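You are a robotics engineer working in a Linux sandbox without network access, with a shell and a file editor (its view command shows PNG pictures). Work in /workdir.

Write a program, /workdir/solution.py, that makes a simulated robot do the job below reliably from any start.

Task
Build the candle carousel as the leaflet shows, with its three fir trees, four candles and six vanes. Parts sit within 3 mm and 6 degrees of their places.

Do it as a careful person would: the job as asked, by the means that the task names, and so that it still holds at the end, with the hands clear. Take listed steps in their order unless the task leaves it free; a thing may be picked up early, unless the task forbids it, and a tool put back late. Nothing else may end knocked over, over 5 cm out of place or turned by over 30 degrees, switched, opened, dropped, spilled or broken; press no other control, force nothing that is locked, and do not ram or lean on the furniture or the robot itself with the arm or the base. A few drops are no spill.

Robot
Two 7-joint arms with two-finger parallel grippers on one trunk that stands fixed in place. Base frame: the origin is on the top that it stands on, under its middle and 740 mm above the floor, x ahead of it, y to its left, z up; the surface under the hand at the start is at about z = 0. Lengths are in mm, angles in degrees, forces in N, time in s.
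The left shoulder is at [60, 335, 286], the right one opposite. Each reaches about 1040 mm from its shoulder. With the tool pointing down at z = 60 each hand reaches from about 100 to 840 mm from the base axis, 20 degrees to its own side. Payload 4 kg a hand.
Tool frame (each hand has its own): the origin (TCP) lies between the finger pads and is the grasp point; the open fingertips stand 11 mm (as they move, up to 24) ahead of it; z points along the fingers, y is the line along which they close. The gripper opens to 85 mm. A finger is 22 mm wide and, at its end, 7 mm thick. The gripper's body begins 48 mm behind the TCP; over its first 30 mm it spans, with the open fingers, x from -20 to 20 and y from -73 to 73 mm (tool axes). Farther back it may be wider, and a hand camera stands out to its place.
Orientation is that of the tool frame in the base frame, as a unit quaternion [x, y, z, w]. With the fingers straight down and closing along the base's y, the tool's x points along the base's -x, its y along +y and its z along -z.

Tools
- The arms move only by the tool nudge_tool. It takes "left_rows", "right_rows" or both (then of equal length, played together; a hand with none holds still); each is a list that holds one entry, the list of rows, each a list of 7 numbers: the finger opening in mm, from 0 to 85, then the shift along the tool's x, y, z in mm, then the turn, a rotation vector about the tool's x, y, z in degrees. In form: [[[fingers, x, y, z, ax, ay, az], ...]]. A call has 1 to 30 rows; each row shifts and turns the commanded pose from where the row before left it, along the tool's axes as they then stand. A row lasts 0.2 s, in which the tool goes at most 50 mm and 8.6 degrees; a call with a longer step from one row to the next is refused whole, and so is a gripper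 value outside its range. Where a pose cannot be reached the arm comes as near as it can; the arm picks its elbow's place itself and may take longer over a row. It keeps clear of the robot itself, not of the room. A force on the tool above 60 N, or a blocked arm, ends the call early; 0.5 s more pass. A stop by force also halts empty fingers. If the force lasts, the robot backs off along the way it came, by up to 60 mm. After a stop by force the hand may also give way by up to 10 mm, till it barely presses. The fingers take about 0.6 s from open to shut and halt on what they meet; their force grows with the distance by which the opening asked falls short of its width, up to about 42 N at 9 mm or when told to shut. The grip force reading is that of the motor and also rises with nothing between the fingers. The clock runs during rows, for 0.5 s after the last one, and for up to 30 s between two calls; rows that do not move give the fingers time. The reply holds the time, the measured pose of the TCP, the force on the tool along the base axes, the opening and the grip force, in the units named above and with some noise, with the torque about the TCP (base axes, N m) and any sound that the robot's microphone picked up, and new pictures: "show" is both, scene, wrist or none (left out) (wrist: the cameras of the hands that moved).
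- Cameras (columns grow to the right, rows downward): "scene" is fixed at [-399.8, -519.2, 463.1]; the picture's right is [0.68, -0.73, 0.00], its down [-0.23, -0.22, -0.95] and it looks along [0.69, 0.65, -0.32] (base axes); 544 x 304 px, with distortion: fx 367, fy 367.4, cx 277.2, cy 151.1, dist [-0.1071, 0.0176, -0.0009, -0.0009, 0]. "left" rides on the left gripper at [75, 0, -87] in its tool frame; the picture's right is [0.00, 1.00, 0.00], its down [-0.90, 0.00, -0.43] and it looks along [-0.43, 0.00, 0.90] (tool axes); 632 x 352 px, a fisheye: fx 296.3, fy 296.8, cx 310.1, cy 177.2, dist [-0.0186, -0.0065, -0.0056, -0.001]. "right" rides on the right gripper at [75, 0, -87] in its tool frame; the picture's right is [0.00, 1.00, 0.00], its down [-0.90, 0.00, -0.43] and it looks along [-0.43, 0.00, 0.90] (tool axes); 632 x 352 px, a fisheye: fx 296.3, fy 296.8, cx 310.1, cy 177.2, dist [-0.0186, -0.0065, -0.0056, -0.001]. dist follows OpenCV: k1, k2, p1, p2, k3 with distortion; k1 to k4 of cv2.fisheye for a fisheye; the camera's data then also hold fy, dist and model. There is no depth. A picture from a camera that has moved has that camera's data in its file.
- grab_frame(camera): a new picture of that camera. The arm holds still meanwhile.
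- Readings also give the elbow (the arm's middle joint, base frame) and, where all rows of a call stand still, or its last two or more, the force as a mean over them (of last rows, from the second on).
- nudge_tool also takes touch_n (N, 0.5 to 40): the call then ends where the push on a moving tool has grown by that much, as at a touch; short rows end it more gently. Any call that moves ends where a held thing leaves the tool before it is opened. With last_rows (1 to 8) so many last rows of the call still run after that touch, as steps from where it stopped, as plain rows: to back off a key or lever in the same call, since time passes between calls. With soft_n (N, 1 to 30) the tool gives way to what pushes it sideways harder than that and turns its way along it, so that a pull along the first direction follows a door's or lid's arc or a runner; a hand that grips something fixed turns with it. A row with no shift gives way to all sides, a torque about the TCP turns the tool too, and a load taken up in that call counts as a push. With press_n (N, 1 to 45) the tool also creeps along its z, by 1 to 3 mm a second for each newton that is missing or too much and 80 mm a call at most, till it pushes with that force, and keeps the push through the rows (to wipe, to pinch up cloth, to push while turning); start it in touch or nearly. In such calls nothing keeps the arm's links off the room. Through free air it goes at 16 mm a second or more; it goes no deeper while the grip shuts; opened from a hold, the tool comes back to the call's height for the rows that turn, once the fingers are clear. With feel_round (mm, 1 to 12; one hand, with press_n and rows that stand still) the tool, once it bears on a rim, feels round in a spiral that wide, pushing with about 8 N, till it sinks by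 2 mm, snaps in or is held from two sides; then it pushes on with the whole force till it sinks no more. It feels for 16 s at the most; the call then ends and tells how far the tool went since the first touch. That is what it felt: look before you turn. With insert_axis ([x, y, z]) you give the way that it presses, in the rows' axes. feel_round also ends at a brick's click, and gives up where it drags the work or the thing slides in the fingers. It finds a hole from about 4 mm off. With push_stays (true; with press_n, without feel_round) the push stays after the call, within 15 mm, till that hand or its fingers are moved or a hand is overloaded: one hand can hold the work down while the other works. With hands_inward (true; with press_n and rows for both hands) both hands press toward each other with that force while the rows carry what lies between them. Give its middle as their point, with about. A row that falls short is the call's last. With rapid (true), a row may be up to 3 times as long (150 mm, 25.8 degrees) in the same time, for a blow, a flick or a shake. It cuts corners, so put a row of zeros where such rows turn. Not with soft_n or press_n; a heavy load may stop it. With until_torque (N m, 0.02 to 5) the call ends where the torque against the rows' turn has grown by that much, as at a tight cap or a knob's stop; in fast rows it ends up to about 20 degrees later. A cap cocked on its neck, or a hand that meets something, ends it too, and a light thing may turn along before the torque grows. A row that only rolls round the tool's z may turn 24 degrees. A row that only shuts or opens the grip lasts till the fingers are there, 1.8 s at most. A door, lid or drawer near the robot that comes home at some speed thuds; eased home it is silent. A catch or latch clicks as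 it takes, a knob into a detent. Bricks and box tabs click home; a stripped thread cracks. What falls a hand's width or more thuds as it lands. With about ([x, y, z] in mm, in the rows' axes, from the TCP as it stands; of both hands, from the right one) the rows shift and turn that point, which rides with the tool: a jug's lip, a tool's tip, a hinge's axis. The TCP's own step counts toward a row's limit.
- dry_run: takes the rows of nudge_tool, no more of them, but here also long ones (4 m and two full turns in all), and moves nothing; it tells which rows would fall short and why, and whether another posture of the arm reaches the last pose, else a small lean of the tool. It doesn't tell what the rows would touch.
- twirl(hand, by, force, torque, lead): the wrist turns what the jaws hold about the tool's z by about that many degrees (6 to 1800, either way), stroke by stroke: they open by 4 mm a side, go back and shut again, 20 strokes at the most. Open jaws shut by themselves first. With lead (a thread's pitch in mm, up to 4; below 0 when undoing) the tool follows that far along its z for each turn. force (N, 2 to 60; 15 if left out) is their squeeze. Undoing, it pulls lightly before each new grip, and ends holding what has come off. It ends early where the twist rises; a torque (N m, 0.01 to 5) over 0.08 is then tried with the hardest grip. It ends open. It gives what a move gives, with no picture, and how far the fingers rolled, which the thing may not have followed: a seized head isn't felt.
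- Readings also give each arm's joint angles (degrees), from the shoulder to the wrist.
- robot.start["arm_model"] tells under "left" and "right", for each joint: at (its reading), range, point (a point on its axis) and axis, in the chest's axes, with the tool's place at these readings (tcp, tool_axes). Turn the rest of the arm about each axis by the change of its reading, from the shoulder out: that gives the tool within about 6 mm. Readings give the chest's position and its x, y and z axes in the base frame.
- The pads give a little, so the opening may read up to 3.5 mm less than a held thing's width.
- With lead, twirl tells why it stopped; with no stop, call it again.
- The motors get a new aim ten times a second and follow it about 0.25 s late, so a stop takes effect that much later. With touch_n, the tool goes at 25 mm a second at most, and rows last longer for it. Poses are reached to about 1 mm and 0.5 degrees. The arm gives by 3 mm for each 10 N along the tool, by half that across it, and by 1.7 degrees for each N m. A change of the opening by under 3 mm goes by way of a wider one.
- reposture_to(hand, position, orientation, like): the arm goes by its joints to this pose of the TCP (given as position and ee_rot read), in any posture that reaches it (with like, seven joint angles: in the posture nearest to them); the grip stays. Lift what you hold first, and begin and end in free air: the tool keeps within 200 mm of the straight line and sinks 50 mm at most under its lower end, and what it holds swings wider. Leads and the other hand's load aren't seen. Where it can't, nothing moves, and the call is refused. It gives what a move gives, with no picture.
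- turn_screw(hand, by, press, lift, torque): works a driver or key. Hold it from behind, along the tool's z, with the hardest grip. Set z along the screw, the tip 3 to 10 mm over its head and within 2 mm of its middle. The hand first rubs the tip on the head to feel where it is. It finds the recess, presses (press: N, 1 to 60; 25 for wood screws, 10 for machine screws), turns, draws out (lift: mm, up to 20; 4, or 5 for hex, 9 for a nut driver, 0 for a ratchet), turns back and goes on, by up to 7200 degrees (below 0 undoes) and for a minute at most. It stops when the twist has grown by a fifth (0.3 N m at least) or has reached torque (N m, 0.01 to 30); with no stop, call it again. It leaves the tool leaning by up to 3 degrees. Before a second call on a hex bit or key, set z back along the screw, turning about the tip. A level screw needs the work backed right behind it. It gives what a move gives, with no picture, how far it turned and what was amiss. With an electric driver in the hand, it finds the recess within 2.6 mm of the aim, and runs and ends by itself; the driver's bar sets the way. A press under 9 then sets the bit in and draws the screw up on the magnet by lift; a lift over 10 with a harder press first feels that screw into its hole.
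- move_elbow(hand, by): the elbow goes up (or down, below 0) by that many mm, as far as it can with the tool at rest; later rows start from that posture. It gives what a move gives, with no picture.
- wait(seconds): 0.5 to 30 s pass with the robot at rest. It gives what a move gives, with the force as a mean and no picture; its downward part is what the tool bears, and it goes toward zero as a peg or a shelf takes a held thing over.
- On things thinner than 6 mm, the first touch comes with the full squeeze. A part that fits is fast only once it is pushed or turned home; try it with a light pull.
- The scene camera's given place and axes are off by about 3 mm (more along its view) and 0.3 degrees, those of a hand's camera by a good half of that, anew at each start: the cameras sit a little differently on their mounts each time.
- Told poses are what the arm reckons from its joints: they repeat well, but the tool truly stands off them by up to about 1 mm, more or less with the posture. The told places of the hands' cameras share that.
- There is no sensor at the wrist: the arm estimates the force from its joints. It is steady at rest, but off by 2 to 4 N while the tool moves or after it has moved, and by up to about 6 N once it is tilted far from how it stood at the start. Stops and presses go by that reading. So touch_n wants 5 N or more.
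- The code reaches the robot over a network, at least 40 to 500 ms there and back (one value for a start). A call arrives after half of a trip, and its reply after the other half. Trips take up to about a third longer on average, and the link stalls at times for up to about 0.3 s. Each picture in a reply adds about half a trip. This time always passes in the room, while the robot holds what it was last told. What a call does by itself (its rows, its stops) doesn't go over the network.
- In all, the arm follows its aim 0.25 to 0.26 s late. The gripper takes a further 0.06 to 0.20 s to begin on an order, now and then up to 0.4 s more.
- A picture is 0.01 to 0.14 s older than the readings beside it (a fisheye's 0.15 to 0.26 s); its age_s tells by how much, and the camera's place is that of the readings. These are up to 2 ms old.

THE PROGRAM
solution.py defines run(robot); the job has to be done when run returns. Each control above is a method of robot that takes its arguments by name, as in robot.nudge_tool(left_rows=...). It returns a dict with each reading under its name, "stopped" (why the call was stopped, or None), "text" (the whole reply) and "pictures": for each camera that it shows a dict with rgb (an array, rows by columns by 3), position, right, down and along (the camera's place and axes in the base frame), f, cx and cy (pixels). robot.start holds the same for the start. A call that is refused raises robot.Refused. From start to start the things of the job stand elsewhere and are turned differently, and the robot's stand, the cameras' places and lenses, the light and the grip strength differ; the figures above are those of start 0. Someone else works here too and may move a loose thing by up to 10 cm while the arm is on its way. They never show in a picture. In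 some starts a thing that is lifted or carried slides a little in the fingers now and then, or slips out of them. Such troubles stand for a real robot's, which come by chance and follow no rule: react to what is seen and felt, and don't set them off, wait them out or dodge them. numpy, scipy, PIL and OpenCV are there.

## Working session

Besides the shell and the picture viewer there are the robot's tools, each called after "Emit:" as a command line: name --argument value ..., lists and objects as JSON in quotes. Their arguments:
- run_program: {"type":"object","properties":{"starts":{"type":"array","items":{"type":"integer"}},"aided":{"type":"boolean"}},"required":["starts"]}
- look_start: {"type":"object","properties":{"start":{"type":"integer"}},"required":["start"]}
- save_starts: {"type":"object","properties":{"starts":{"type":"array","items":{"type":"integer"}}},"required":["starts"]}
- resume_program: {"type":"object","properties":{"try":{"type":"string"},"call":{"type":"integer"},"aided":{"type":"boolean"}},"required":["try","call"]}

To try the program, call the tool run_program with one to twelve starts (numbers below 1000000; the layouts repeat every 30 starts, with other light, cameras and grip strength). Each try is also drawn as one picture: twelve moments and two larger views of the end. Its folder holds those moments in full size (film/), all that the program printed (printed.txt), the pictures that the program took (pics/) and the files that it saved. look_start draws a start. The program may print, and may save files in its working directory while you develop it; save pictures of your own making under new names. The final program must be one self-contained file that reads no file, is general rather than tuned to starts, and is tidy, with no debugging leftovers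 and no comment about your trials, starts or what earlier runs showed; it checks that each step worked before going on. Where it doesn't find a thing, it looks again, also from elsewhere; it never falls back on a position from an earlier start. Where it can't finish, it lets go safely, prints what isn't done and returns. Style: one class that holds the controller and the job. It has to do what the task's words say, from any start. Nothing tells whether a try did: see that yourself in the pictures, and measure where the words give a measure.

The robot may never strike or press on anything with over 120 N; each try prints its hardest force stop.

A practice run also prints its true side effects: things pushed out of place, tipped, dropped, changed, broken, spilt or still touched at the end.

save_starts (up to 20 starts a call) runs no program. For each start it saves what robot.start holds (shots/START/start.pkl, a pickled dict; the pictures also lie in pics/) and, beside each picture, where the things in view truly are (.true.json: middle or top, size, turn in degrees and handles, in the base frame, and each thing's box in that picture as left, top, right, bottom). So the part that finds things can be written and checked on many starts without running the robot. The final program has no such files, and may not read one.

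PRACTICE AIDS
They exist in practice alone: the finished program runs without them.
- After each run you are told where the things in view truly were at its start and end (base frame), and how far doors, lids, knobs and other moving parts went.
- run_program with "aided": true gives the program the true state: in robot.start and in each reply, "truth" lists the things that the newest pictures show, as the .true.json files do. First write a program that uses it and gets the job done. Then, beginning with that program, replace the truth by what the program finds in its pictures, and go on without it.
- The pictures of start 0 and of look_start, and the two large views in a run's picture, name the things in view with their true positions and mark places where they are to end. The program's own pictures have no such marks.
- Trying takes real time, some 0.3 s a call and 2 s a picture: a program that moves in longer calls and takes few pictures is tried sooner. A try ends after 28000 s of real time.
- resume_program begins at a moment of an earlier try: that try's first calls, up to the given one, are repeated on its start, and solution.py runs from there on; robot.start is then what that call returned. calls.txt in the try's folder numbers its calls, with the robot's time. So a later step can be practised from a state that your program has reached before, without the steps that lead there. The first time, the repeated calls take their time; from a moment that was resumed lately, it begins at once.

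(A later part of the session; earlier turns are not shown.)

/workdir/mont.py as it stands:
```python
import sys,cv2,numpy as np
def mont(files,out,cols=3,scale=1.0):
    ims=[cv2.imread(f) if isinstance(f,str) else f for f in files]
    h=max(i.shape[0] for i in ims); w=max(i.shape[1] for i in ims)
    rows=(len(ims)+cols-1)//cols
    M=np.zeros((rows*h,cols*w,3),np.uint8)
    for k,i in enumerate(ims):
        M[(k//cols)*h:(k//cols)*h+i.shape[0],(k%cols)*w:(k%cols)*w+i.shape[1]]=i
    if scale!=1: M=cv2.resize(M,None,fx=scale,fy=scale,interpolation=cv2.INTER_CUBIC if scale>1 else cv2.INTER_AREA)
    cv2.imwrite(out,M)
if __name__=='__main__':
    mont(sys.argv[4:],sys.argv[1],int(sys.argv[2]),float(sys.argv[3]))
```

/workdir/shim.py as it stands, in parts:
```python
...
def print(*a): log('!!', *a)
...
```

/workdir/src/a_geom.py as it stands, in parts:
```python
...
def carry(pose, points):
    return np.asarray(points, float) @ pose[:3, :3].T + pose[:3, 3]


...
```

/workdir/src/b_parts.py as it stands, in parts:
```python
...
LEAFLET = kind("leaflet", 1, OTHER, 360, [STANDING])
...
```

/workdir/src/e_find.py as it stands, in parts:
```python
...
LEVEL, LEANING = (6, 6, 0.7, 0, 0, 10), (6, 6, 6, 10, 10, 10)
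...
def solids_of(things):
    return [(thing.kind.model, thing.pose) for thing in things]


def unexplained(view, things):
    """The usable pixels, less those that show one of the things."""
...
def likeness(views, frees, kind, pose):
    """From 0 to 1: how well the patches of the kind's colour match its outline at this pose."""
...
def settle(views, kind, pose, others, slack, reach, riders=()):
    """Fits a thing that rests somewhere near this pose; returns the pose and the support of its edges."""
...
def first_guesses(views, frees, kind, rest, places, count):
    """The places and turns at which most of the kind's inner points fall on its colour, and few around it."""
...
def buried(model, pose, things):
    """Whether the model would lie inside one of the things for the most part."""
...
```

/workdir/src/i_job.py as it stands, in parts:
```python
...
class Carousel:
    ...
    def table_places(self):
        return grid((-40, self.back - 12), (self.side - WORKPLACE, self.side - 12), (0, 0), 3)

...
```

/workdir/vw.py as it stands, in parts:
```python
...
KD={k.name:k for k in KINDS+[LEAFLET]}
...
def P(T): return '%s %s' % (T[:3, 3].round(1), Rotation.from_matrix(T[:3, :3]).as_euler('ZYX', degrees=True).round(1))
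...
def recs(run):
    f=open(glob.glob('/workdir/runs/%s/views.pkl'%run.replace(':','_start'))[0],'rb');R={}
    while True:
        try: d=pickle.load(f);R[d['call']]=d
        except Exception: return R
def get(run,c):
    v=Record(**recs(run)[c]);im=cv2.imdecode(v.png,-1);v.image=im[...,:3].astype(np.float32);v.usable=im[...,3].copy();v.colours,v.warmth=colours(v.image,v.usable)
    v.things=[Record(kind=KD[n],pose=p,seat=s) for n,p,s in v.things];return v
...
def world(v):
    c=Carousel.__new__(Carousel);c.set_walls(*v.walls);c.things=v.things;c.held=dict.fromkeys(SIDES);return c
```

View /workdir/v/a.png

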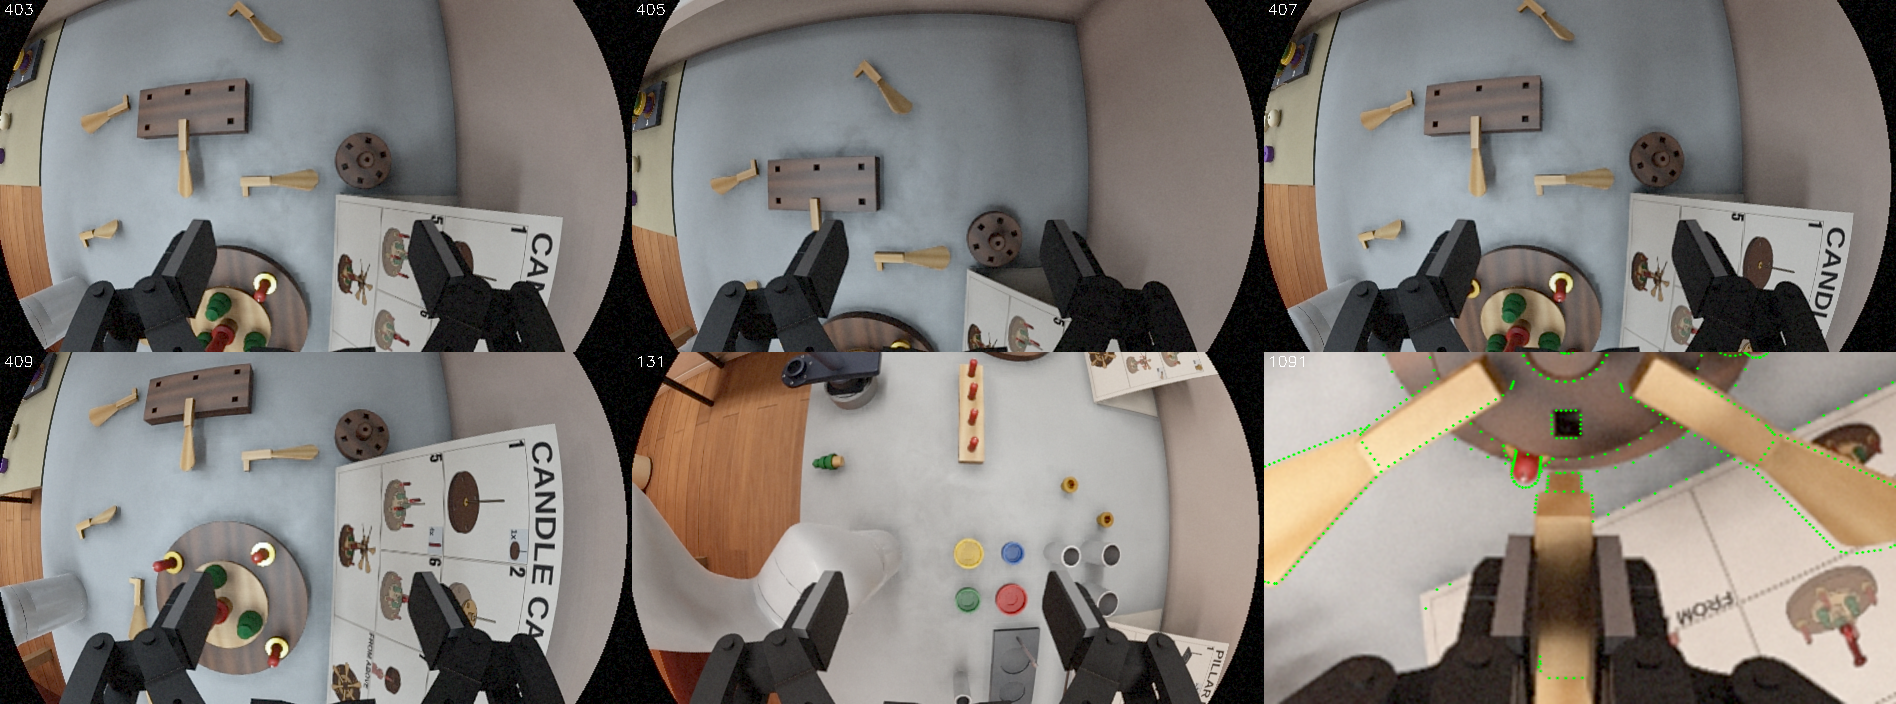

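```bash
cd /workdir; cat > t28.py <<'E'
from vw import *
import warnings; warnings.simplefilter('ignore')
def go(run,last,name):
    cs=[c for c in recs(run) if c<=last][-4:];V=[get(run,c) for c in cs];k=KD[name];w=world(V[-1]);known=w.things
    print(run,cs,[P(t.pose) for t in known if t.kind is LEAFLET],[t for t in V[-1].truth if name in t['name']][:1])
    frees=[unexplained(v,known) for v in V];places=w.table_places()
    for rest in k.usual+k.fallen:
        for pose in first_guesses(V,frees,k,rest,places,16):
            if not buried(k.model,pose,known) and likeness(V,frees,k,pose)>.25:
                for sl in (LEVEL,LEANING):
                    p,s=settle(V,k,pose,solids_of(known),sl,6);print('  ',P(pose),'->',P(p),'sup %.2f like %.2f low %.1f'%(s,likeness(V,frees,k,p),carry(p,k.model.cloud)[:,2].min()))
go('013:50',461,'hub');go('013:48',59,'turntable')
E
python3 t28.py
```

```text
013:50 [449, 452, 459, 461] ['[556.2 338.8   0. ] [-1.6  0.   0. ]'] [{'name': 'fan hub', 'centre': [595.0, 596.0, 21.0], 'size': [78.0, 78.0, 42.0], 'yaw': -42.0, 'tilt': 0, 'foot_top_z': [0.0, 42.0]}]
   [-31.4 -38.4  -1. ] [0. 0. 0.] -> [-41.9 -51.8  -0.7] [-8.6 -0.   0. ] sup 0.47 like 0.41 low 0.3
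   [-31.4 -38.4  -1. ] [0. 0. 0.] -> [-39.  -45.8   5.1] [ -3.   31.3 -23. ] sup 0.47 like 0.37 low -18.0
   [604.6 600.6  -1. ] [0. 0. 0.] -> [603.1 602.8  -1.2] [13.3 -0.  -0. ] sup 0.41 like 0.81 low -0.2
   [604.6 600.6  -1. ] [0. 0. 0.] -> [597.8 595.4   0.6] [10.   5.7 -7.2] sup 0.52 like 0.89 low -4.4
   [-28.4 -59.4  -1. ] [0. 0. 0.] -> [-33.4 -59.8  -1. ] [-2.6  0.  -0. ] sup 0.44 like 0.32 low 0.0
   [-28.4 -59.4  -1. ] [0. 0. 0.] -> [-32.7 -55.9   2.2] [-7.9 -3.7  0.5] sup 0.45 like 0.33 low 0.7
   [589.6 585.6  -1. ] [0. 0. 0.] -> [585.1 584.2  -1.2] [-14.1  -0.   -0. ] sup 0.43 like 0.40 low -0.2
   [589.6 585.6  -1. ] [0. 0. 0.] -> [597.2 594.9  -3.4] [ -6.1 -12.3   9.8] sup 0.50 like 0.74 low -12.6
   [592.4 586.5  15.2] [110.  25.  -0.] -> [592.3 589.3  15.1] [110.3  25.   -0. ] sup 0.38 like 0.80 low -0.1
   [592.4 586.5  15.2] [110.  25.  -0.] -> [594.4 591.5   9.6] [118.2  22.6   9.8] sup 0.39 like 0.82 low -5.5
   [589.5 591.4  15.2] [-160.   25.    0.] -> [596.3 591.7  15.3] [-151.3   25.    -0. ] sup 0.45 like 0.72 low 0.0
   [589.5 591.4  15.2] [-160.   25.    0.] -> [595.6 593.8  17.7] [-151.6   30.    -4.3] sup 0.48 like 0.72 low -1.0
   [584.  589.7  15.2] [-10.  25.   0.] -> [587.2 588.3  15.4] [-21.2  25.   -0. ] sup 0.39 like 0.81 low 0.1
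   [584.  589.7  15.2] [-10.  25.   0.] -> [589.7 590.8  12.9] [-37.8  19.4 -10.6] sup 0.39 like 0.79 low -0.7
   [-6.3 -8.  15.2] [-100.   25.    0.] -> [-17.4 -14.9  15.5] [-72.1  25.    0. ] sup 0.42 like 0.30 low 0.3
   [-6.3 -8.  15.2] [-100.   25.    0.] -> [-17.2 -17.3  16.8] [-73.1  17.7  -6.1] sup 0.45 like 0.32 low 5.5
   [571.4 583.5  15.2] [110.  25.  -0.] -> [571.5 586.8  15.4] [102.2  25.   -0. ] sup 0.34 like 0.51 low 0.1
   [571.4 583.5  15.2] [110.  25.  -0.] -> [577.7 585.   21.1] [ 67.6  21.6 -29.4] sup 0.39 like 0.65 low -0.4
   [-34.2 491.4  15.2] [-170.   25.    0.] -> [-27.1 498.3  15.1] [-157.7   25.     0. ] sup 0.16 like 0.28 low -0.1
   [-34.2 491.4  15.2] [-170.   25.    0.] -> [-37.6 502.5   7.9] [-163.6   16.9   -8.8] sup 0.18 like 0.29 low -3.8
   [-22.  -19.3  15.2] [-10.  25.   0.] -> [-21.7 -22.9  15.1] [ 2.7 25.  -0. ] sup 0.34 like 0.36 low -0.1
   [-22.  -19.3  15.2] [-10.  25.   0.] -> [-25.7 -28.3  18.3] [ -9.4  34.1 -23.3] sup 0.42 like 0.40 low -6.1
   [-34.2 467.4  15.2] [-170.   25.    0.] -> [-29.  462.2  15.3] [161.3  25.    0. ] sup 0.22 like 0.25 low 0.1
   [-34.2 467.4  15.2] [-170.   25.    0.] -> [-28.8 461.9  15.9] [-166.7   17.4   13.7] sup 0.20 like 0.25 low 2.6
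   [ -4.  -20.7  15.2] [170.  25.   0.] -> [  0.2 -21.6  15.1] [-165.3   25.    -0. ] sup 0.58 like 0.28 low -0.1
   [ -4.  -20.7  15.2] [170.  25.   0.] -> [ -1.5 -21.9  13.5] [164.8  21.6 -16.2] sup 0.63 like 0.24 low -3.0
   [566.6 579.7  15.2] [-30.  25.   0.] -> [559.8 577.   15.2] [-23.5  25.    0. ] sup 0.26 like 0.27 low -0.0
   [566.6 579.7  15.2] [-30.  25.   0.] -> [566.9 584.7  18.1] [-30.3  24.6  14.8] sup 0.38 like 0.46 low 0.7
   [582.3 577.4  38.8] [180.  90.   0.] -> [578.9 574.6  38.7] [172.3  90.    0. ] sup 0.36 like 0.58 low -0.1
   [582.3 577.4  38.8] [180.  90.   0.] -> [580.1 574.3  34.1] [-111.8   73.2   73.4] sup 0.36 like 0.62 low -4.4
   [575.3 590.   38.8] [-80.  90.   0.] -> [581.8 593.6  38.8] [-91.2  90.    0. ] sup 0.35 like 0.73 low 0.0
   [575.3 590.   38.8] [-80.  90.   0.] -> [583.9 591.6  34.9] [-22.8  79.7  75.4] sup 0.38 like 0.73 low -3.8
   [575.4 572.7  38.8] [90. 90.  0.] -> [574.3 573.8  38.8] [95.2 90.   0. ] sup 0.36 like 0.50 low -0.0
   [575.4 572.7  38.8] [90. 90.  0.] -> [583.  576.9  39.4] [-89.1  83.6 170.7] sup 0.41 like 0.55 low -1.6
   [753.  654.7  38.8] [-170.   90.    0.] -> [755.2 657.1  38.9] [-162.9   90.     0. ] sup 0.27 like 0.28 low 0.1
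   [753.  654.7  38.8] [-170.   90.    0.] -> [754.6 654.7  45.4] [  30.2   73.8 -159.9] sup 0.37 like 0.30 low 2.2
   [-49.6 488.2  38.8] [-20.  90.   0.] -> [-52.3 482.6  38.7] [-3.4 90.   0. ] sup 0.25 like 0.35 low -0.1
   [-49.6 488.2  38.8] [-20.  90.   0.] -> [-67.1 496.6  31.6] [-145.8   72.7 -129. ] sup 0.25 like 0.36 low -10.6
   [597.  594.7  38.8] [-170.   90.    0.] -> [596.6 598.4  38.9] [-162.5   90.     0. ] sup 0.40 like 0.49 low 0.1
   [597.  594.7  38.8] [-170.   90.    0.] -> [590.1 593.2  33.5] [-142.4   72.2   36.2] sup 0.40 like 0.66 low -3.6
   [727.6 650.1  38.8] [20. 90.  0.] -> [744.3 653.7  39.1] [20.6 90.   0. ] sup 0.35 like 0.29 low 0.3
   [727.6 650.1  38.8] [20. 90.  0.] -> [736.  649.   45.5] [19.9 81.6  1.1] sup 0.48 like 0.30 low 7.4
   [-24.  489.9  38.8] [-140.   90.    0.] -> [-33.4 500.   39.1] [-148.4   90.     0. ] sup 0.17 like 0.33 low 0.3
   [-24.  489.9  38.8] [-140.   90.    0.] -> [-25.8 495.1  44. ] [-143.7   81.5    4. ] sup 0.16 like 0.32 low 6.0
   [-53.2 224.9  38.8] [-10.  90.   0.] -> [-50.3 214.2  38.7] [ 7.3 90.   0. ] sup 0.19 like 0.24 low -0.1
   [-53.2 224.9  38.8] [-10.  90.   0.] -> [-64.4 212.9  33.7] [-132.    66.5 -134.3] sup 0.19 like 0.26 low -9.7
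   [544.4 578.2  38.8] [-20.  90.   0.] -> [551.4 579.2  38.9] [-27.3  90.    0. ] sup 0.31 like 0.49 low 0.1
   [544.4 578.2  38.8] [-20.  90.   0.] -> [546.1 575.7  44.7] [ 154.9   83.9 -179.9] sup 0.46 like 0.50 low 3.7
   [-49.6 467.2  38.8] [-20.  90.   0.] -> [-52.  462.6  38.8] [-6.4 90.   0. ] sup 0.19 like 0.33 low 0.0
   [-49.6 467.2  38.8] [-20.  90.   0.] -> [-58.7 473.8  36.9] [157.9  73.3 177.9] sup 0.24 like 0.30 low -6.6
   [-31.1 453.   38.8] [130.  90.   0.] -> [-40.2 455.2  38.9] [136.5  90.    0. ] sup 0.24 like 0.32 low 0.1
   [-31.1 453.   38.8] [130.  90.   0.] -> [-31.5 455.   40.2] [128.9  74.9  -6.4] sup 0.14 like 0.29 low 3.3
   [555.1 560.8  38.8] [80. 90.  0.] -> [567.5 564.8  39. ] [85.1 90.   0. ] sup 0.39 like 0.69 low 0.2
   [555.1 560.8  38.8] [80. 90.  0.] -> [564.3 561.3  44.1] [-104.4   82.2  163.6] sup 0.45 like 0.67 low 2.8
   [-24.3 -30.4  38.8] [50. 90.  0.] -> [-16.6 -32.   38.6] [66.5 90.   0. ] sup 0.45 like 0.41 low -0.2
   [-24.3 -30.4  38.8] [50. 90.  0.] -> [-14.7 -21.9  46.7] [-164.8   80.2  144.9] sup 0.44 like 0.48 low 5.2
   [578.2 595.6  39.9] [110.  34. 180.] -> [576.4 588.1  39.9] [  97.7   34.  -180. ] sup 0.48 like 0.51 low -0.1
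   [578.2 595.6  39.9] [110.  34. 180.] -> [584.2 591.5  37.5] [ 110.4   35.4 -179.8] sup 0.38 like 0.66 low -2.9
   [588.9 577.8  39.9] [-50.  34. 180.] -> [583.5 574.8  39.8] [-56.3  34.  180. ] sup 0.44 like 0.78 low -0.1
   [588.9 577.8  39.9] [-50.  34. 180.] -> [587.1 583.9  39.2] [-49.5   4.4 172.3] sup 0.90 like 0.85 low -3.1
   [581.8 578.1  39.9] [-140.   34. -180.] -> [583.2 581.6  40. ] [-135.2   34.   180. ] sup 0.46 like 0.71 low 0.0
   [581.8 578.1  39.9] [-140.   34. -180.] -> [582.6 581.2  40.5] [-140.1   38.2  177. ] sup 0.54 like 0.72 low -0.8
   [602.2 607.4  39.9] [ 60.  34. 180.] -> [596.  595.4  39.8] [  50.3   34.  -180. ] sup 0.58 like 0.58 low -0.2
   [602.2 607.4  39.9] [ 60.  34. 180.] -> [600.8 599.7  33. ] [  61.9   39.6 -172.4] sup 0.64 like 0.44 low -8.8
   [608.4 591.8  39.9] [-30.  34. 180.] -> [601.9 582.6  39.8] [-12.5  34.  180. ] sup 0.53 like 0.45 low -0.1
   [608.4 591.8  39.9] [-30.  34. 180.] -> [605.7 593.5  37.8] [-30.8  41.2 176.5] sup 0.34 like 0.33 low -4.4
   [-18.1 -18.9  39.9] [ 80.  34. 180.] -> [-21.6 -21.1  39.9] [ 91.7  34.  180. ] sup 0.46 like 0.40 low -0.0
   [-18.1 -18.9  39.9] [ 80.  34. 180.] -> [-23.3 -22.4  38.7] [ 79.4  33.2 171.5] sup 0.41 like 0.39 low -1.2
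   [-15.2 -25.1  39.9] [-20.  34. 180.] -> [-21.1 -24.4  40.1] [ -7.3  34.  180. ] sup 0.42 like 0.45 low 0.1
   [-15.2 -25.1  39.9] [-20.  34. 180.] -> [-15.1 -24.7  41.7] [-19.5  30.7 175.2] sup 0.41 like 0.47 low 1.3
   [-43.9 -26.   39.9] [120.  34. 180.] -> [-49.6 -24.5  40.1] [ 118.1   34.  -180. ] sup 0.48 like 0.34 low 0.2
   [-43.9 -26.   39.9] [120.  34. 180.] -> [-45.2 -20.8  44. ] [ 119.6   36.5 -177.3] sup 0.48 like 0.35 low 3.2
   [-27.  -39.4  39.9] [ 10.  34. 180.] -> [-19.  -33.9  39.7] [   6.6   34.  -180. ] sup 0.48 like 0.45 low -0.2
   [-27.  -39.4  39.9] [ 10.  34. 180.] -> [-29.9 -45.8  27.4] [  12.9   27.7 -175.3] sup 0.51 like 0.41 low -13.5
   [559.4 583.2  39.9] [-160.   34. -180.] -> [558.5 582.6  39.9] [-161.1   34.  -180. ] sup 0.22 like 0.45 low -0.0
   [559.4 583.2  39.9] [-160.   34. -180.] -> [569.1 581.7  42.4] [-162.1   14.8 -169.7] sup 0.53 like 0.67 low 0.5
   [ 2.6 -8.2 39.9] [ 20.  34. 180.] -> [-14.6 -26.8  40.4] [   9.   34. -180.] sup 0.39 like 0.44 low 0.5
   [ 2.6 -8.2 39.9] [ 20.  34. 180.] -> [ -5.5 -17.   46. ] [  19.3   20.1 -176.8] sup 0.44 like 0.44 low 3.9
   [-36.8 499.4  39.9] [ 60.  34. 180.] -> [-55.9 508.3  40.3] [ 60.8  34.  180. ] sup 0.15 like 0.32 low 0.3
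   [-36.8 499.4  39.9] [ 60.  34. 180.] -> [-46.1 496.8  47.9] [  58.9   21.3 -172.9] sup 0.20 like 0.37 low 6.2
   [574.1 616.   39.9] [120.  34. 180.] -> [570.3 619.3  39.9] [ 119.7   34.  -180. ] sup 0.22 like 0.21 low -0.0
   [574.1 616.   39.9] [120.  34. 180.] -> [572.  620.4  41.5] [120.3  28.  178.7] sup 0.21 like 0.20 low 0.5
   [-16.2 -23.4  39.9] [-120.   34. -180.] -> [ -9.  -11.2  39.7] [-135.1   34.   180. ] sup 0.50 like 0.27 low -0.3
   [-16.2 -23.4  39.9] [-120.   34. -180.] -> [-16.1 -21.5  28.6] [-119.6   33.7 -169.5] sup 0.48 like 0.21 low -11.7
013:48 [48, 51, 53, 59] ['[547.8 445.7   0. ] [0.2 0.  0. ]'] [{'name': 'carousel turntable', 'centre': [464.0, 128.0, 17.0], 'size': [124.0, 124.0, 34.0], 'yaw': -6.0, 'tilt': 0, 'foot_top_z': [0.0, 34.0]}]
   [464.1 127.1  -1. ] [0. 0. 0.] -> [464.3 127.8  -0.9] [-5.9 -0.   0. ] sup 0.78 like 0.98 low 0.1
   [464.1 127.1  -1. ] [0. 0. 0.] -> [464.3 127.8  -0.9] [-5.9 -0.3  0. ] sup 0.78 like 0.98 low -0.2
   [476.1 157.1  -1. ] [0. 0. 0.] -> [468.9 158.8  -0.7] [54.6 -0.  -0. ] sup 0.19 like 0.27 low 0.3
   [476.1 157.1  -1. ] [0. 0. 0.] -> [468.8 160.2  -1.2] [54.  -6.4  7.4] sup 0.18 like 0.26 low -10.6
   [473.1  97.1  -1. ] [0. 0. 0.] -> [469.1 101.5  -1.4] [29.1  0.   0. ] sup 0.19 like 0.29 low -0.4
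   [473.1  97.1  -1. ] [0. 0. 0.] -> [469.8  99.4  -1.7] [31.5  3.7 -2.5] sup 0.20 like 0.28 low -5.5
   [497.1 133.1  -1. ] [0. 0. 0.] -> [490.2 132.8  -1. ] [-23.   0.   0.] sup 0.12 like 0.30 low -0.0
   [497.1 133.1  -1. ] [0. 0. 0.] -> [489.5 135.9  10.9] [45.5  2.5 12.4] sup 0.20 like 0.31 low -1.7
   [443.1 151.1  -1. ] [0. 0. 0.] -> [438.8 145.3  -1.2] [52.9 -0.   0. ] sup 0.16 like 0.29 low -0.2
   [443.1 151.1  -1. ] [0. 0. 0.] -> [437.7 143.5   3.4] [59.1 13.4  4.9] sup 0.16 like 0.28 low -10.7
   [440.1 103.1  -1. ] [0. 0. 0.] -> [436.6  98.4  -1. ] [46.8  0.   0. ] sup 0.19 like 0.26 low -0.0
   [440.1 103.1  -1. ] [0. 0. 0.] -> [437.  108.   -2.4] [45.6 -9.7  9. ] sup 0.15 like 0.28 low -15.4
   [465.  128.7  17.3] [-120.   18.    0.] -> [464.6 129.1  16.2] [-125.   18.   -0.] sup 0.35 like 0.91 low -1.0
   [465.  128.7  17.3] [-120.   18.    0.] -> [464.3 127.9  -0.8] [-125.8    0.4    0.2] sup 0.78 like 0.98 low -0.2
   [462.2 127.7  17.3] [-20.  18.   0.] -> [462.6 128.   16. ] [-5.8 18.   0. ] sup 0.38 like 0.92 low -1.3
   [462.2 127.7  17.3] [-20.  18.   0.] -> [464.3 127.8  -0.8] [-5.9 -0.1  0. ] sup 0.78 like 0.98 low 0.1
   [464.3 125.1  17.3] [100.  18.   0.] -> [464.3 125.3  16.9] [112.9  18.    0. ] sup 0.36 like 0.89 low -0.4
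   [464.3 125.1  17.3] [100.  18.   0.] -> [464.3 127.9  -0.7] [114.2   0.2  -0.3] sup 0.78 like 0.98 low -0.1
   [453.7 155.5  17.3] [50. 18.  0.] -> [451.7 157.5  17.3] [50. 18. -0.] sup 0.15 like 0.28 low 0.1
   [453.7 155.5  17.3] [50. 18.  0.] -> [453.6 160.7  20.9] [49.8 11.6  0.8] sup 0.17 like 0.26 low 9.7
   [488.4 107.9  17.3] [-100.   18.    0.] -> [490.8 106.4  17.2] [-98.1  18.    0. ] sup 0.14 like 0.28 low -0.1
   [488.4 107.9  17.3] [-100.   18.    0.] -> [492.2 105.8  14.7] [-96.   15.6   6.5] sup 0.13 like 0.27 low -2.0
   [435.5 116.7  17.3] [140.  18.   0.] -> [432.4 116.4  17.4] [141.4  18.   -0. ] sup 0.12 like 0.27 low 0.1
   [435.5 116.7  17.3] [140.  18.   0.] -> [430.4 116.8  12.3] [140.8  12.7   1.2] sup 0.11 like 0.27 low 0.0
   [486.2 148.7  17.3] [-20.  18.   0.] -> [485.1 147.1  17.5] [-25.6  18.    0. ] sup 0.13 like 0.30 low 0.2
   [486.2 148.7  17.3] [-20.  18.   0.] -> [480.4 147.2  23.2] [-25.3  30.5  -8.3] sup 0.15 like 0.31 low -8.3
   [459.9  94.6  17.3] [-160.   18.    0.] -> [459.8  94.6  17.3] [-157.6   18.    -0. ] sup 0.17 like 0.27 low 0.0
   [459.9  94.6  17.3] [-160.   18.    0.] -> [458.   96.3  20.5] [-159.2   12.7   -5.8] sup 0.18 like 0.28 low 6.7
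   [434.1 120.   17.3] [-90.  18.   0.] -> [434.6 117.6  17.3] [-89.8  18.    0. ] sup 0.11 like 0.28 low 0.0
   [434.1 120.   17.3] [-90.  18.   0.] -> [435.8 118.7  13.9] [-86.4  27.2   8. ] sup 0.16 like 0.28 low -14.3
   [483.1 102.4  17.3] [20. 18.  0.] -> [483.6 107.9  17.4] [23.3 18.   0. ] sup 0.14 like 0.31 low 0.1
   [483.1 102.4  17.3] [20. 18.  0.] -> [479.4 106.8  22.1] [29.1 27.8 12. ] sup 0.17 like 0.31 low -7.6
   [457.  156.9  17.3] [180.  18.   0.] -> [459.3 157.8  17. ] [177.9  18.    0. ] sup 0.17 like 0.27 low -0.3
   [457.  156.9  17.3] [180.  18.   0.] -> [461.1 154.9  18.6] [-175.9   26.6   11.2] sup 0.19 like 0.29 low -9.9
   [488.6 146.1  17.3] [110.  18.  -0.] -> [490.8 143.1  17.4] [108.4  18.   -0. ] sup 0.12 like 0.29 low 0.1
   [488.6 146.1  17.3] [110.  18.  -0.] -> [493.2 144.5  24.9] [105.4  19.8 -13.2] sup 0.13 like 0.27 low 1.1
   [453.3  95.   17.3] [-30.  18.   0.] -> [455.1  95.4  17.4] [-32.9  18.    0. ] sup 0.17 like 0.27 low 0.1
   [453.3  95.   17.3] [-30.  18.   0.] -> [454.7  94.8  26.6] [-32.9  13.9   4.5] sup 0.18 like 0.27 low 12.1
   [453.5 158.3  17.3] [-40.  18.   0.] -> [452.8 158.7  17.1] [-39.1  18.   -0. ] sup 0.17 like 0.27 low -0.2
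   [453.5 158.3  17.3] [-40.  18.   0.] -> [453.2 159.7  16.3] [-38.8  15.3   6.4] sup 0.17 like 0.27 low -0.2
   [432.7 116.5  17.3] [50. 18.  0.] -> [433.9 115.6  17. ] [53.4 18.  -0. ] sup 0.11 like 0.28 low -0.3
   [432.7 116.5  17.3] [50. 18.  0.] -> [434.4 116.4   5.5] [52.2 14.   0.9] sup 0.13 like 0.28 low -8.1
   [458.6  92.1  17.3] [110.  18.  -0.] -> [458.2  95.1  17.2] [108.7  18.   -0. ] sup 0.14 like 0.27 low -0.1
   [458.6  92.1  17.3] [110.  18.  -0.] -> [459.6  95.5  11.2] [106.   16.6  -3.2] sup 0.17 like 0.27 low -5.8
   [461.4 128.   36.7] [160.  25. 180.] -> [460.6 131.1  36.5] [ 145.8   25.  -180. ] sup 0.37 like 0.80 low -0.2
   [461.4 128.   36.7] [160.  25. 180.] -> [463.9 127.6  11.5] [163.9   1.4 177.9] sup 0.85 like 0.98 low -23.1
   [466.6 126.   36.7] [-20.  25. 180.] -> [468.1 122.9  36.7] [ -27.7   25.  -180. ] sup 0.38 like 0.75 low -0.1
   [466.6 126.   36.7] [-20.  25. 180.] -> [464.1 127.6  11.5] [ -20.3   -0.5 -178. ] sup 0.87 like 0.98 low -22.9
   [463.  124.4  36.7] [-110.   25. -180.] -> [463.  123.5  36.9] [-103.3   25.   180. ] sup 0.36 like 0.82 low 0.1
   [463.  124.4  36.7] [-110.   25. -180.] -> [463.8 127.5  11.6] [-111.     2.6 -179.1] sup 0.85 like 0.98 low -23.0
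   [465.  129.6  36.7] [ 70.  25. 180.] -> [464.9 132.3  36.4] [ 76.1  25.  180. ] sup 0.35 like 0.80 low -0.4
   [465.  129.6  36.7] [ 70.  25. 180.] -> [464.  128.   10.1] [ 60.4   0.6 178.4] sup 0.92 like 0.98 low -24.3
   [496.5 119.4  36.7] [ 30.  25. 180.] -> [494.4 120.   36.8] [ 34.1  25.  180. ] sup 0.14 like 0.30 low 0.1
   [496.5 119.4  36.7] [ 30.  25. 180.] -> [492.3 122.1  43.4] [ 27.5  37.1 174.1] sup 0.15 like 0.31 low -2.2
   [484.6 153.8  36.7] [100.  25. 180.] -> [488.3 155.1  36.7] [108.  25. 180.] sup 0.07 like 0.28 low -0.0
   [484.6 153.8  36.7] [100.  25. 180.] -> [483.7 153.6  46.1] [100.3  32.3 175.9] sup 0.11 like 0.30 low 4.3
   [443.4 100.2  36.7] [-80.  25. 180.] -> [441.9  96.9  36.7] [-77.8  25.  180. ] sup 0.10 like 0.28 low -0.0
   [443.4 100.2  36.7] [-80.  25. 180.] -> [441.4  97.5  35.8] [ -80.2   36.  -179.8] sup 0.12 like 0.28 low -8.7
   [431.8 134.2  36.7] [-140.   25. -180.] -> [438.  131.8  36.8] [-137.6   25.   180. ] sup 0.06 like 0.33 low 0.1
   [431.8 134.2  36.7] [-140.   25. -180.] -> [441.7 128.4  33.1] [-138.6   38.7 -171.4] sup 0.16 like 0.43 low -14.0
   [475.6  93.   36.7] [-20.  25. 180.] -> [473.8  85.9  36.8] [ -23.1   25.  -180. ] sup 0.10 like 0.24 low 0.1
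   [475.6  93.   36.7] [-20.  25. 180.] -> [473.2  88.6  38.8] [-20.3  40.9 179.9] sup 0.13 like 0.22 low -9.3
   [452.4 161.   36.7] [160.  25. 180.] -> [454.9 165.7  36.8] [ 157.4   25.  -180. ] sup 0.14 like 0.25 low 0.0
   [452.4 161.   36.7] [160.  25. 180.] -> [455.2 163.8  42.4] [ 158.5   34.6 -179.1] sup 0.16 like 0.25 low -1.0
   [444.5 153.4  36.7] [ 60.  25. 180.] -> [444.9 154.9  36.8] [ 62.2  25.  180. ] sup 0.09 like 0.29 low 0.0
   [444.5 153.4  36.7] [ 60.  25. 180.] -> [442.3 154.5  25.3] [ 60.2  28.9 172. ] sup 0.09 like 0.28 low -14.3
   [483.5 100.6  36.7] [-120.   25. -180.] -> [487.3 101.5  36.7] [-126.2   25.  -180. ] sup 0.13 like 0.27 low -0.1
   [483.5 100.6  36.7] [-120.   25. -180.] -> [484.5 102.9  37.8] [-121.7   35.1  176.9] sup 0.11 like 0.27 low -6.1
   [440.6 104.5  36.7] [150.  25. 180.] -> [442.8 101.7  37. ] [161.4  25.  180. ] sup 0.11 like 0.28 low 0.2
   [440.6 104.5  36.7] [150.  25. 180.] -> [441.8 100.5  45.1] [149.6  26.9 173. ] sup 0.11 like 0.28 low 7.4
   [487.4 149.5  36.7] [-30.  25. 180.] -> [484.8 149.   36.8] [-27.3  25.  180. ] sup 0.07 like 0.29 low 0.1
   [487.4 149.5  36.7] [-30.  25. 180.] -> [481.9 146.6  52.8] [-32.4  33.5 162. ] sup 0.13 like 0.36 low 7.1
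   [474.   96.6  36.7] [ 70.  25. 180.] -> [470.1  95.5  36.7] [  58.2   25.  -180. ] sup 0.10 like 0.25 low 0.0
   [474.   96.6  36.7] [ 70.  25. 180.] -> [472.6 104.2  33.6] [  70.7   35.1 -170.4] sup 0.11 like 0.27 low -11.1
   [435.8 133.8  36.7] [-50.  25. 180.] -> [438.5 137.9  36.6] [ -56.8   25.  -180. ] sup 0.07 like 0.28 low -0.1
   [435.8 133.8  36.7] [-50.  25. 180.] -> [438.7 132.7  34.9] [ -50.9   34.9 -170.7] sup 0.11 like 0.27 low -9.6
   [466.9 127.1  34. ] [180.   0. 180.] -> [464.2 128.1  33.8] [ 177.3    0.  -180. ] sup 0.35 like 0.87 low -0.2
   [466.9 127.1  34. ] [180.   0. 180.] -> [464.  127.6  11.5] [-178.     1.5  178.4] sup 0.88 like 0.98 low -23.0
   [451.9 157.1  34. ] [180.   0. 180.] -> [448.1 158.3  34.1] [ 180.   -0. -180.] sup 0.10 like 0.27 low 0.1
   [451.9 157.1  34. ] [180.   0. 180.] -> [450.7 158.2  39.2] [-174.7   12.4 -165.9] sup 0.11 like 0.30 low 2.6
   [457.9  97.1  34. ] [180.   0. 180.] -> [456.8  98.5  34. ] [-178.   -0. -180.] sup 0.15 like 0.30 low -0.0
   [457.9  97.1  34. ] [180.   0. 180.] -> [461.2  98.7  31.7] [-179.4  -18.1  172.2] sup 0.11 like 0.29 low -5.0
   [433.9 130.1  34. ] [180.   0. 180.] -> [436.4 130.7  34. ] [-180.    0. -180.] sup 0.06 like 0.31 low 0.0
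   [433.9 130.1  34. ] [180.   0. 180.] -> [436.5 129.4  31.9] [179.7 -13.8 179.8] sup 0.07 like 0.29 low -4.5
   [490.9 148.1  34. ] [180.   0. 180.] -> [493.5 147.   34.1] [-178.2    0.  -180. ] sup 0.12 like 0.27 low 0.1
   [490.9 148.1  34. ] [180.   0. 180.] -> [491.7 145.9  30.8] [-180.    14.2 -175.4] sup 0.12 like 0.27 low -5.7
   [490.9 106.1  34. ] [180.   0. 180.] -> [487.9 109.5  34. ] [-178.1    0.  -180. ] sup 0.11 like 0.30 low -0.0
   [490.9 106.1  34. ] [180.   0. 180.] -> [488.1 111.3  32.8] [-172.8   14.1 -168.1] sup 0.12 like 0.28 low -3.9
```

```bash
cd /workdir && ls && wc -l src/*.py && cat build.sh && cat src/e_find.py
```

```text
body.py
build.sh
cam.py
ed.py
kin0.py
lg.sh
lib0.py
meas.py
mock.py
mockall.sh
mont.py
pics
runs
shim.py
shots
solution.py
src
st.py
start0
t1.py
t10.py
t11.py
t12.py
t13.py
t14.py
t15.py
t16.py
t17.py
t18.py
t19.py
t2.py
t20.py
t21.py
t22.py
t23.py
t24.py
t25.py
t26.py
t27.py
t28.py
t3.py
t4.py
t5.py
t6.py
t7.py
t8.py
t9.py
v
vw.py
  200 src/a_geom.py
   61 src/b_parts.py
  132 src/c_vision.py
   98 src/d_view.py
  179 src/e_find.py
   54 src/f_room.py
   84 src/g_arm.py
   94 src/h_steps.py
  713 src/i_job.py
 1615 total
#!/bin/sh
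cd /workdir; cat src/[a-z]_*.py > solution.py
[ "$1" = final ] || cat shim.py >> solution.py
[ "$1" = drops ] && echo "DROPS.update(turntable=.15, tree=.12, socket=.1, candle=.1, column=.3, hub=.3, vane=.04)" >> solution.py
true
# ---------------------------------------------------------------- finding things

LEVEL, LEANING = (6, 6, 0.7, 0, 0, 10), (6, 6, 6, 10, 10, 10)
LEAST_MERIT, FAIR_MERIT = 0.2, 0.35


def silhouette(view, model, pose):
    mask = np.zeros(view.usable.shape, np.uint8)
    if between(unit(carry(pose, model.middle) - view.eye), view.axes[:, 2]) > 75:
        return mask
    return fill(view, mask, [carry(pose, solid.corners) for solid in model.solids])


def new_thing(kind, pose, merit, seat=None):
    return Record(kind=kind, pose=pose, merit=merit, seat=seat, failures=[])


def floor_of(thing):
    """The height of what the thing rests on."""
    return max(carry(thing.pose, thing.kind.model.cloud)[:, 2].min(), 0)


def solids_of(things):
    return [(thing.kind.model, thing.pose) for thing in things]


def unexplained(view, things):
    """The usable pixels, less those that show one of the things."""
    free = view.usable > 0
    for thing in things:
        outline = cv2.dilate(silhouette(view, thing.kind.model, thing.pose), np.ones((5, 5), np.uint8))
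        free &= (outline == 0) | (view.colours != thing.kind.colour)
    return free


def likeness(views, frees, kind, pose):
    """From 0 to 1: how well the patches of the kind's colour match its outline at this pose."""
    counts = np.array([0, 30, 0, 10.0])
    for view, free in zip(views, frees):
        outline = silhouette(view, kind.model, pose)
        inside = outline > 0
        around = cv2.dilate(outline, np.ones((11, 11), np.uint8)) > cv2.dilate(outline, np.ones((5, 5), np.uint8))
        coloured = free & (view.colours == kind.colour)
        counts += [np.count_nonzero(inside & coloured),
                   0.8 * np.count_nonzero(inside & free) + 0.2 * np.count_nonzero(view.usable[inside]),
                   np.count_nonzero(around & coloured), np.count_nonzero(around & free)]
    hits, area, spills, ring = counts
    return hits / area * (1 - spills / ring) ** 2


def colours_shown(views, kind, pose, others):
    """The colours at those of the kind's inner points that are in sight at this pose."""
    points = carry(pose, kind.model.inner)
    return np.concatenate([sample(view.colours, project(view, points), False)[in_sight(view, points, others)]
                           for view in views])


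def spin(pose, angle):
    return pose @ turn("z", angle)


def is_upright(pose):
    return pose[2, 2] > 0.98


def hole_turn(views, kind, pose, others, riders):
    """Turns a disc about its axis to where the pictures show the rims of its holes, and the parts that ride in them."""
    rims = kind.model.edges[kind.model.is_hole]
    angles = np.arange(-kind.symmetry / 2, kind.symmetry / 2, 120 / length(rims[:, :2]).max())
    merits = -np.abs(angles) / 5
    points = np.vstack([carry(spin(pose, angle), rims[:, :3]) for angle in angles])
    directions = np.vstack([rims[:, 3:6] @ spin(pose, angle)[:3, :3].T for angle in angles])
    for view in views:
        _, offsets, contrast = find_edges(view, points, directions, 3)
        evidence = np.minimum(contrast, 4) * np.exp(-offsets ** 2 / 4) - 1
        merits += (evidence * in_sight(view, points, others)).reshape(len(angles), -1).sum(1)
    for rider, (number, angle) in product(riders, enumerate(angles)):
        shown = colours_shown(views, rider.kind, spin(pose, angle) @ rider.seat.pose, [])
        merits[number] += np.where(shown == rider.kind.colour, 0.5, -0.5).sum()
    return spin(pose, angles[merits.argmax()])


def settle(views, kind, pose, others, slack, reach, riders=()):
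    """Fits a thing that rests somewhere near this pose; returns the pose and the support of its edges."""
    reaches, starts = (reach, reach, 4, 2, 2), [pose]
    if is_upright(pose) and kind.symmetry < 180:
        pose, support = fit(views, kind.model, pose, (*slack[:5], 0), others, reaches=reaches)
        if not (kind.symmetry and slack[5]):
            return pose, support
        reaches, starts = (3, 2), [hole_turn(views, kind, pose, others, riders)]
    elif kind is CANDLE:
        starts.append(pose @ shift(*2 * kind.model.middle) @ turn("x", 180))
    return best_fit(fit(views, kind.model, start, slack, others, reaches=reaches) for start in starts)


def settle_seated(views, kind, pose, others, turns=True, riders=()):
    """Fits a part of the carousel, with or without its turn about its axis; returns the pose and its merit."""
    pose, support = settle(views, kind, pose, others, (2, 2, 1, 0, 0, 3 * turns), 8, riders)
    matches = colours_shown(views, kind, pose, others) == kind.colour
    return pose, (support + (matches.sum() + 0.5) / (len(matches) + 1)) ** 2 / 4


def first_guesses(views, frees, kind, rest, places, count):
    """The places and turns at which most of the kind's inner points fall on its colour, and few around it."""
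    model = kind.model
    rest = shift(*-carry(rest, model.middle)[:2]) @ rest
    signs = [cv2.GaussianBlur(np.where(free, view.colours == kind.colour, 0.25).astype(np.float32), (0, 0), 1.5)
             for view, free in zip(views, frees)]
    middles = [project(view, places + carry(rest, model.middle)) for view in views]
    seen = np.array([sample(view.usable, pixels, False) for view, pixels in zip(views, middles)])
    weights = seen / np.array([length(places - view.eye) ** 2 for view in views])
    weights /= weights.sum(0) + 1e-12
    likely = sum(weight * sample(cv2.dilate(sign, np.ones((7, 7), np.uint8)), pixels)
                 for weight, sign, pixels in zip(weights, signs, middles)) > 0.5
    places, weights = places[likely], weights[:, likely]
    is_round = abs(rest[2, 2]) > 0.98 and kind.symmetry < 180
    poses = [turn("z", angle) @ rest for angle in ([0] if is_round else range(0, 360, 10))]
    outward = spokes(12) @ rest[:3, :3]
    probes = np.vstack([model.inner, model.cloud[(model.cloud @ outward.T).argmax(0)] + 9 * outward])
    worth = np.repeat([1 / len(model.inner), -0.6 / len(outward)], [len(model.inner), len(outward)])
    merits = np.zeros((len(places), len(poses)))
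    for (view, sign, weight), (number, pose) in product(zip(views, signs, weights), enumerate(poses)):
        counts = weight > 0
        pixels = project(view, places[counts, None] + carry(pose, probes))
        merits[counts, number] += weight[counts] * (sample(sign, pixels) @ worth)
    guesses = []
    while len(guesses) < count and merits.size and merits.max() > 0.3:
        place, number = np.unravel_index(merits.argmax(), merits.shape)
        guesses.append(shift(*places[place]) @ poses[number])
        alike = np.abs(wrap((np.arange(len(poses)) - number) * 10)) < 90
        merits[np.ix_(length(places - places[place]) < 0.5 * model.radius, alike)] = 0
    return guesses


def buried(model, pose, things):
    """Whether the model would lie inside one of the things for the most part."""
    for thing in things:
        points = carry(inverse(thing.pose) @ pose, model.inner)
        if any((points @ solid.normals.T < solid.offsets).all(1).mean() > 0.45 for solid in thing.kind.model.solids):
            return True
    return False


def search(views, kind, rests, places, known, count, slack=LEVEL):
    """Finds up to so many things of a kind, apart from the known ones, that rest in these ways on these places."""
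    frees = [unexplained(view, known) for view in views]
    candidates = [settle(views, kind, pose, solids_of(known), slack, 12 if kind.model.radius > 90 else 6)
                  for rest in rests for pose in first_guesses(views, frees, kind, rest, places, 4 * count + 12)
                  if not buried(kind.model, pose, known) and likeness(views, frees, kind, pose) > 0.25]
    found = []
    while candidates and len(found) < count:
        merits = [support * likeness(views, frees, kind, pose) for pose, support in candidates]
        if max(merits) < LEAST_MERIT:
            break
        found.append(new_thing(kind, candidates.pop(np.argmax(merits))[0], max(merits)))
        frees = [free & unexplained(view, found[-1:]) for view, free in zip(views, frees)]
    return found


def on_top(places, things):
    """Those of the places on the table that a wide thing covers, raised to its top."""
    tops = [places[:0]]
    for thing in things:
        body = thing.kind.model.solids[0]
        raised = places + UP * carry(thing.pose, body.corners)[:, 2].max()
        covered = (carry(inverse(thing.pose), raised - UP) @ body.normals.T < body.offsets).all(1)
        if np.ptp(body.corners[:, 1]) > 40:
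            tops.append(raised[covered])
    return np.vstack(tops)


def search_fallen(views, kind, places, known):
    """The best thing of a kind that lies level on the table or on another thing, and the best that leans."""
    places = np.vstack([places, on_top(places, known)])
    level, leaning = (search(views, kind, kind.usual + kind.fallen, places, known, 1, slack)
                      for slack in (LEVEL, LEANING))
    return level + [new_thing(kind, thing.pose, 0.85 * thing.merit) for thing in leaning]
```

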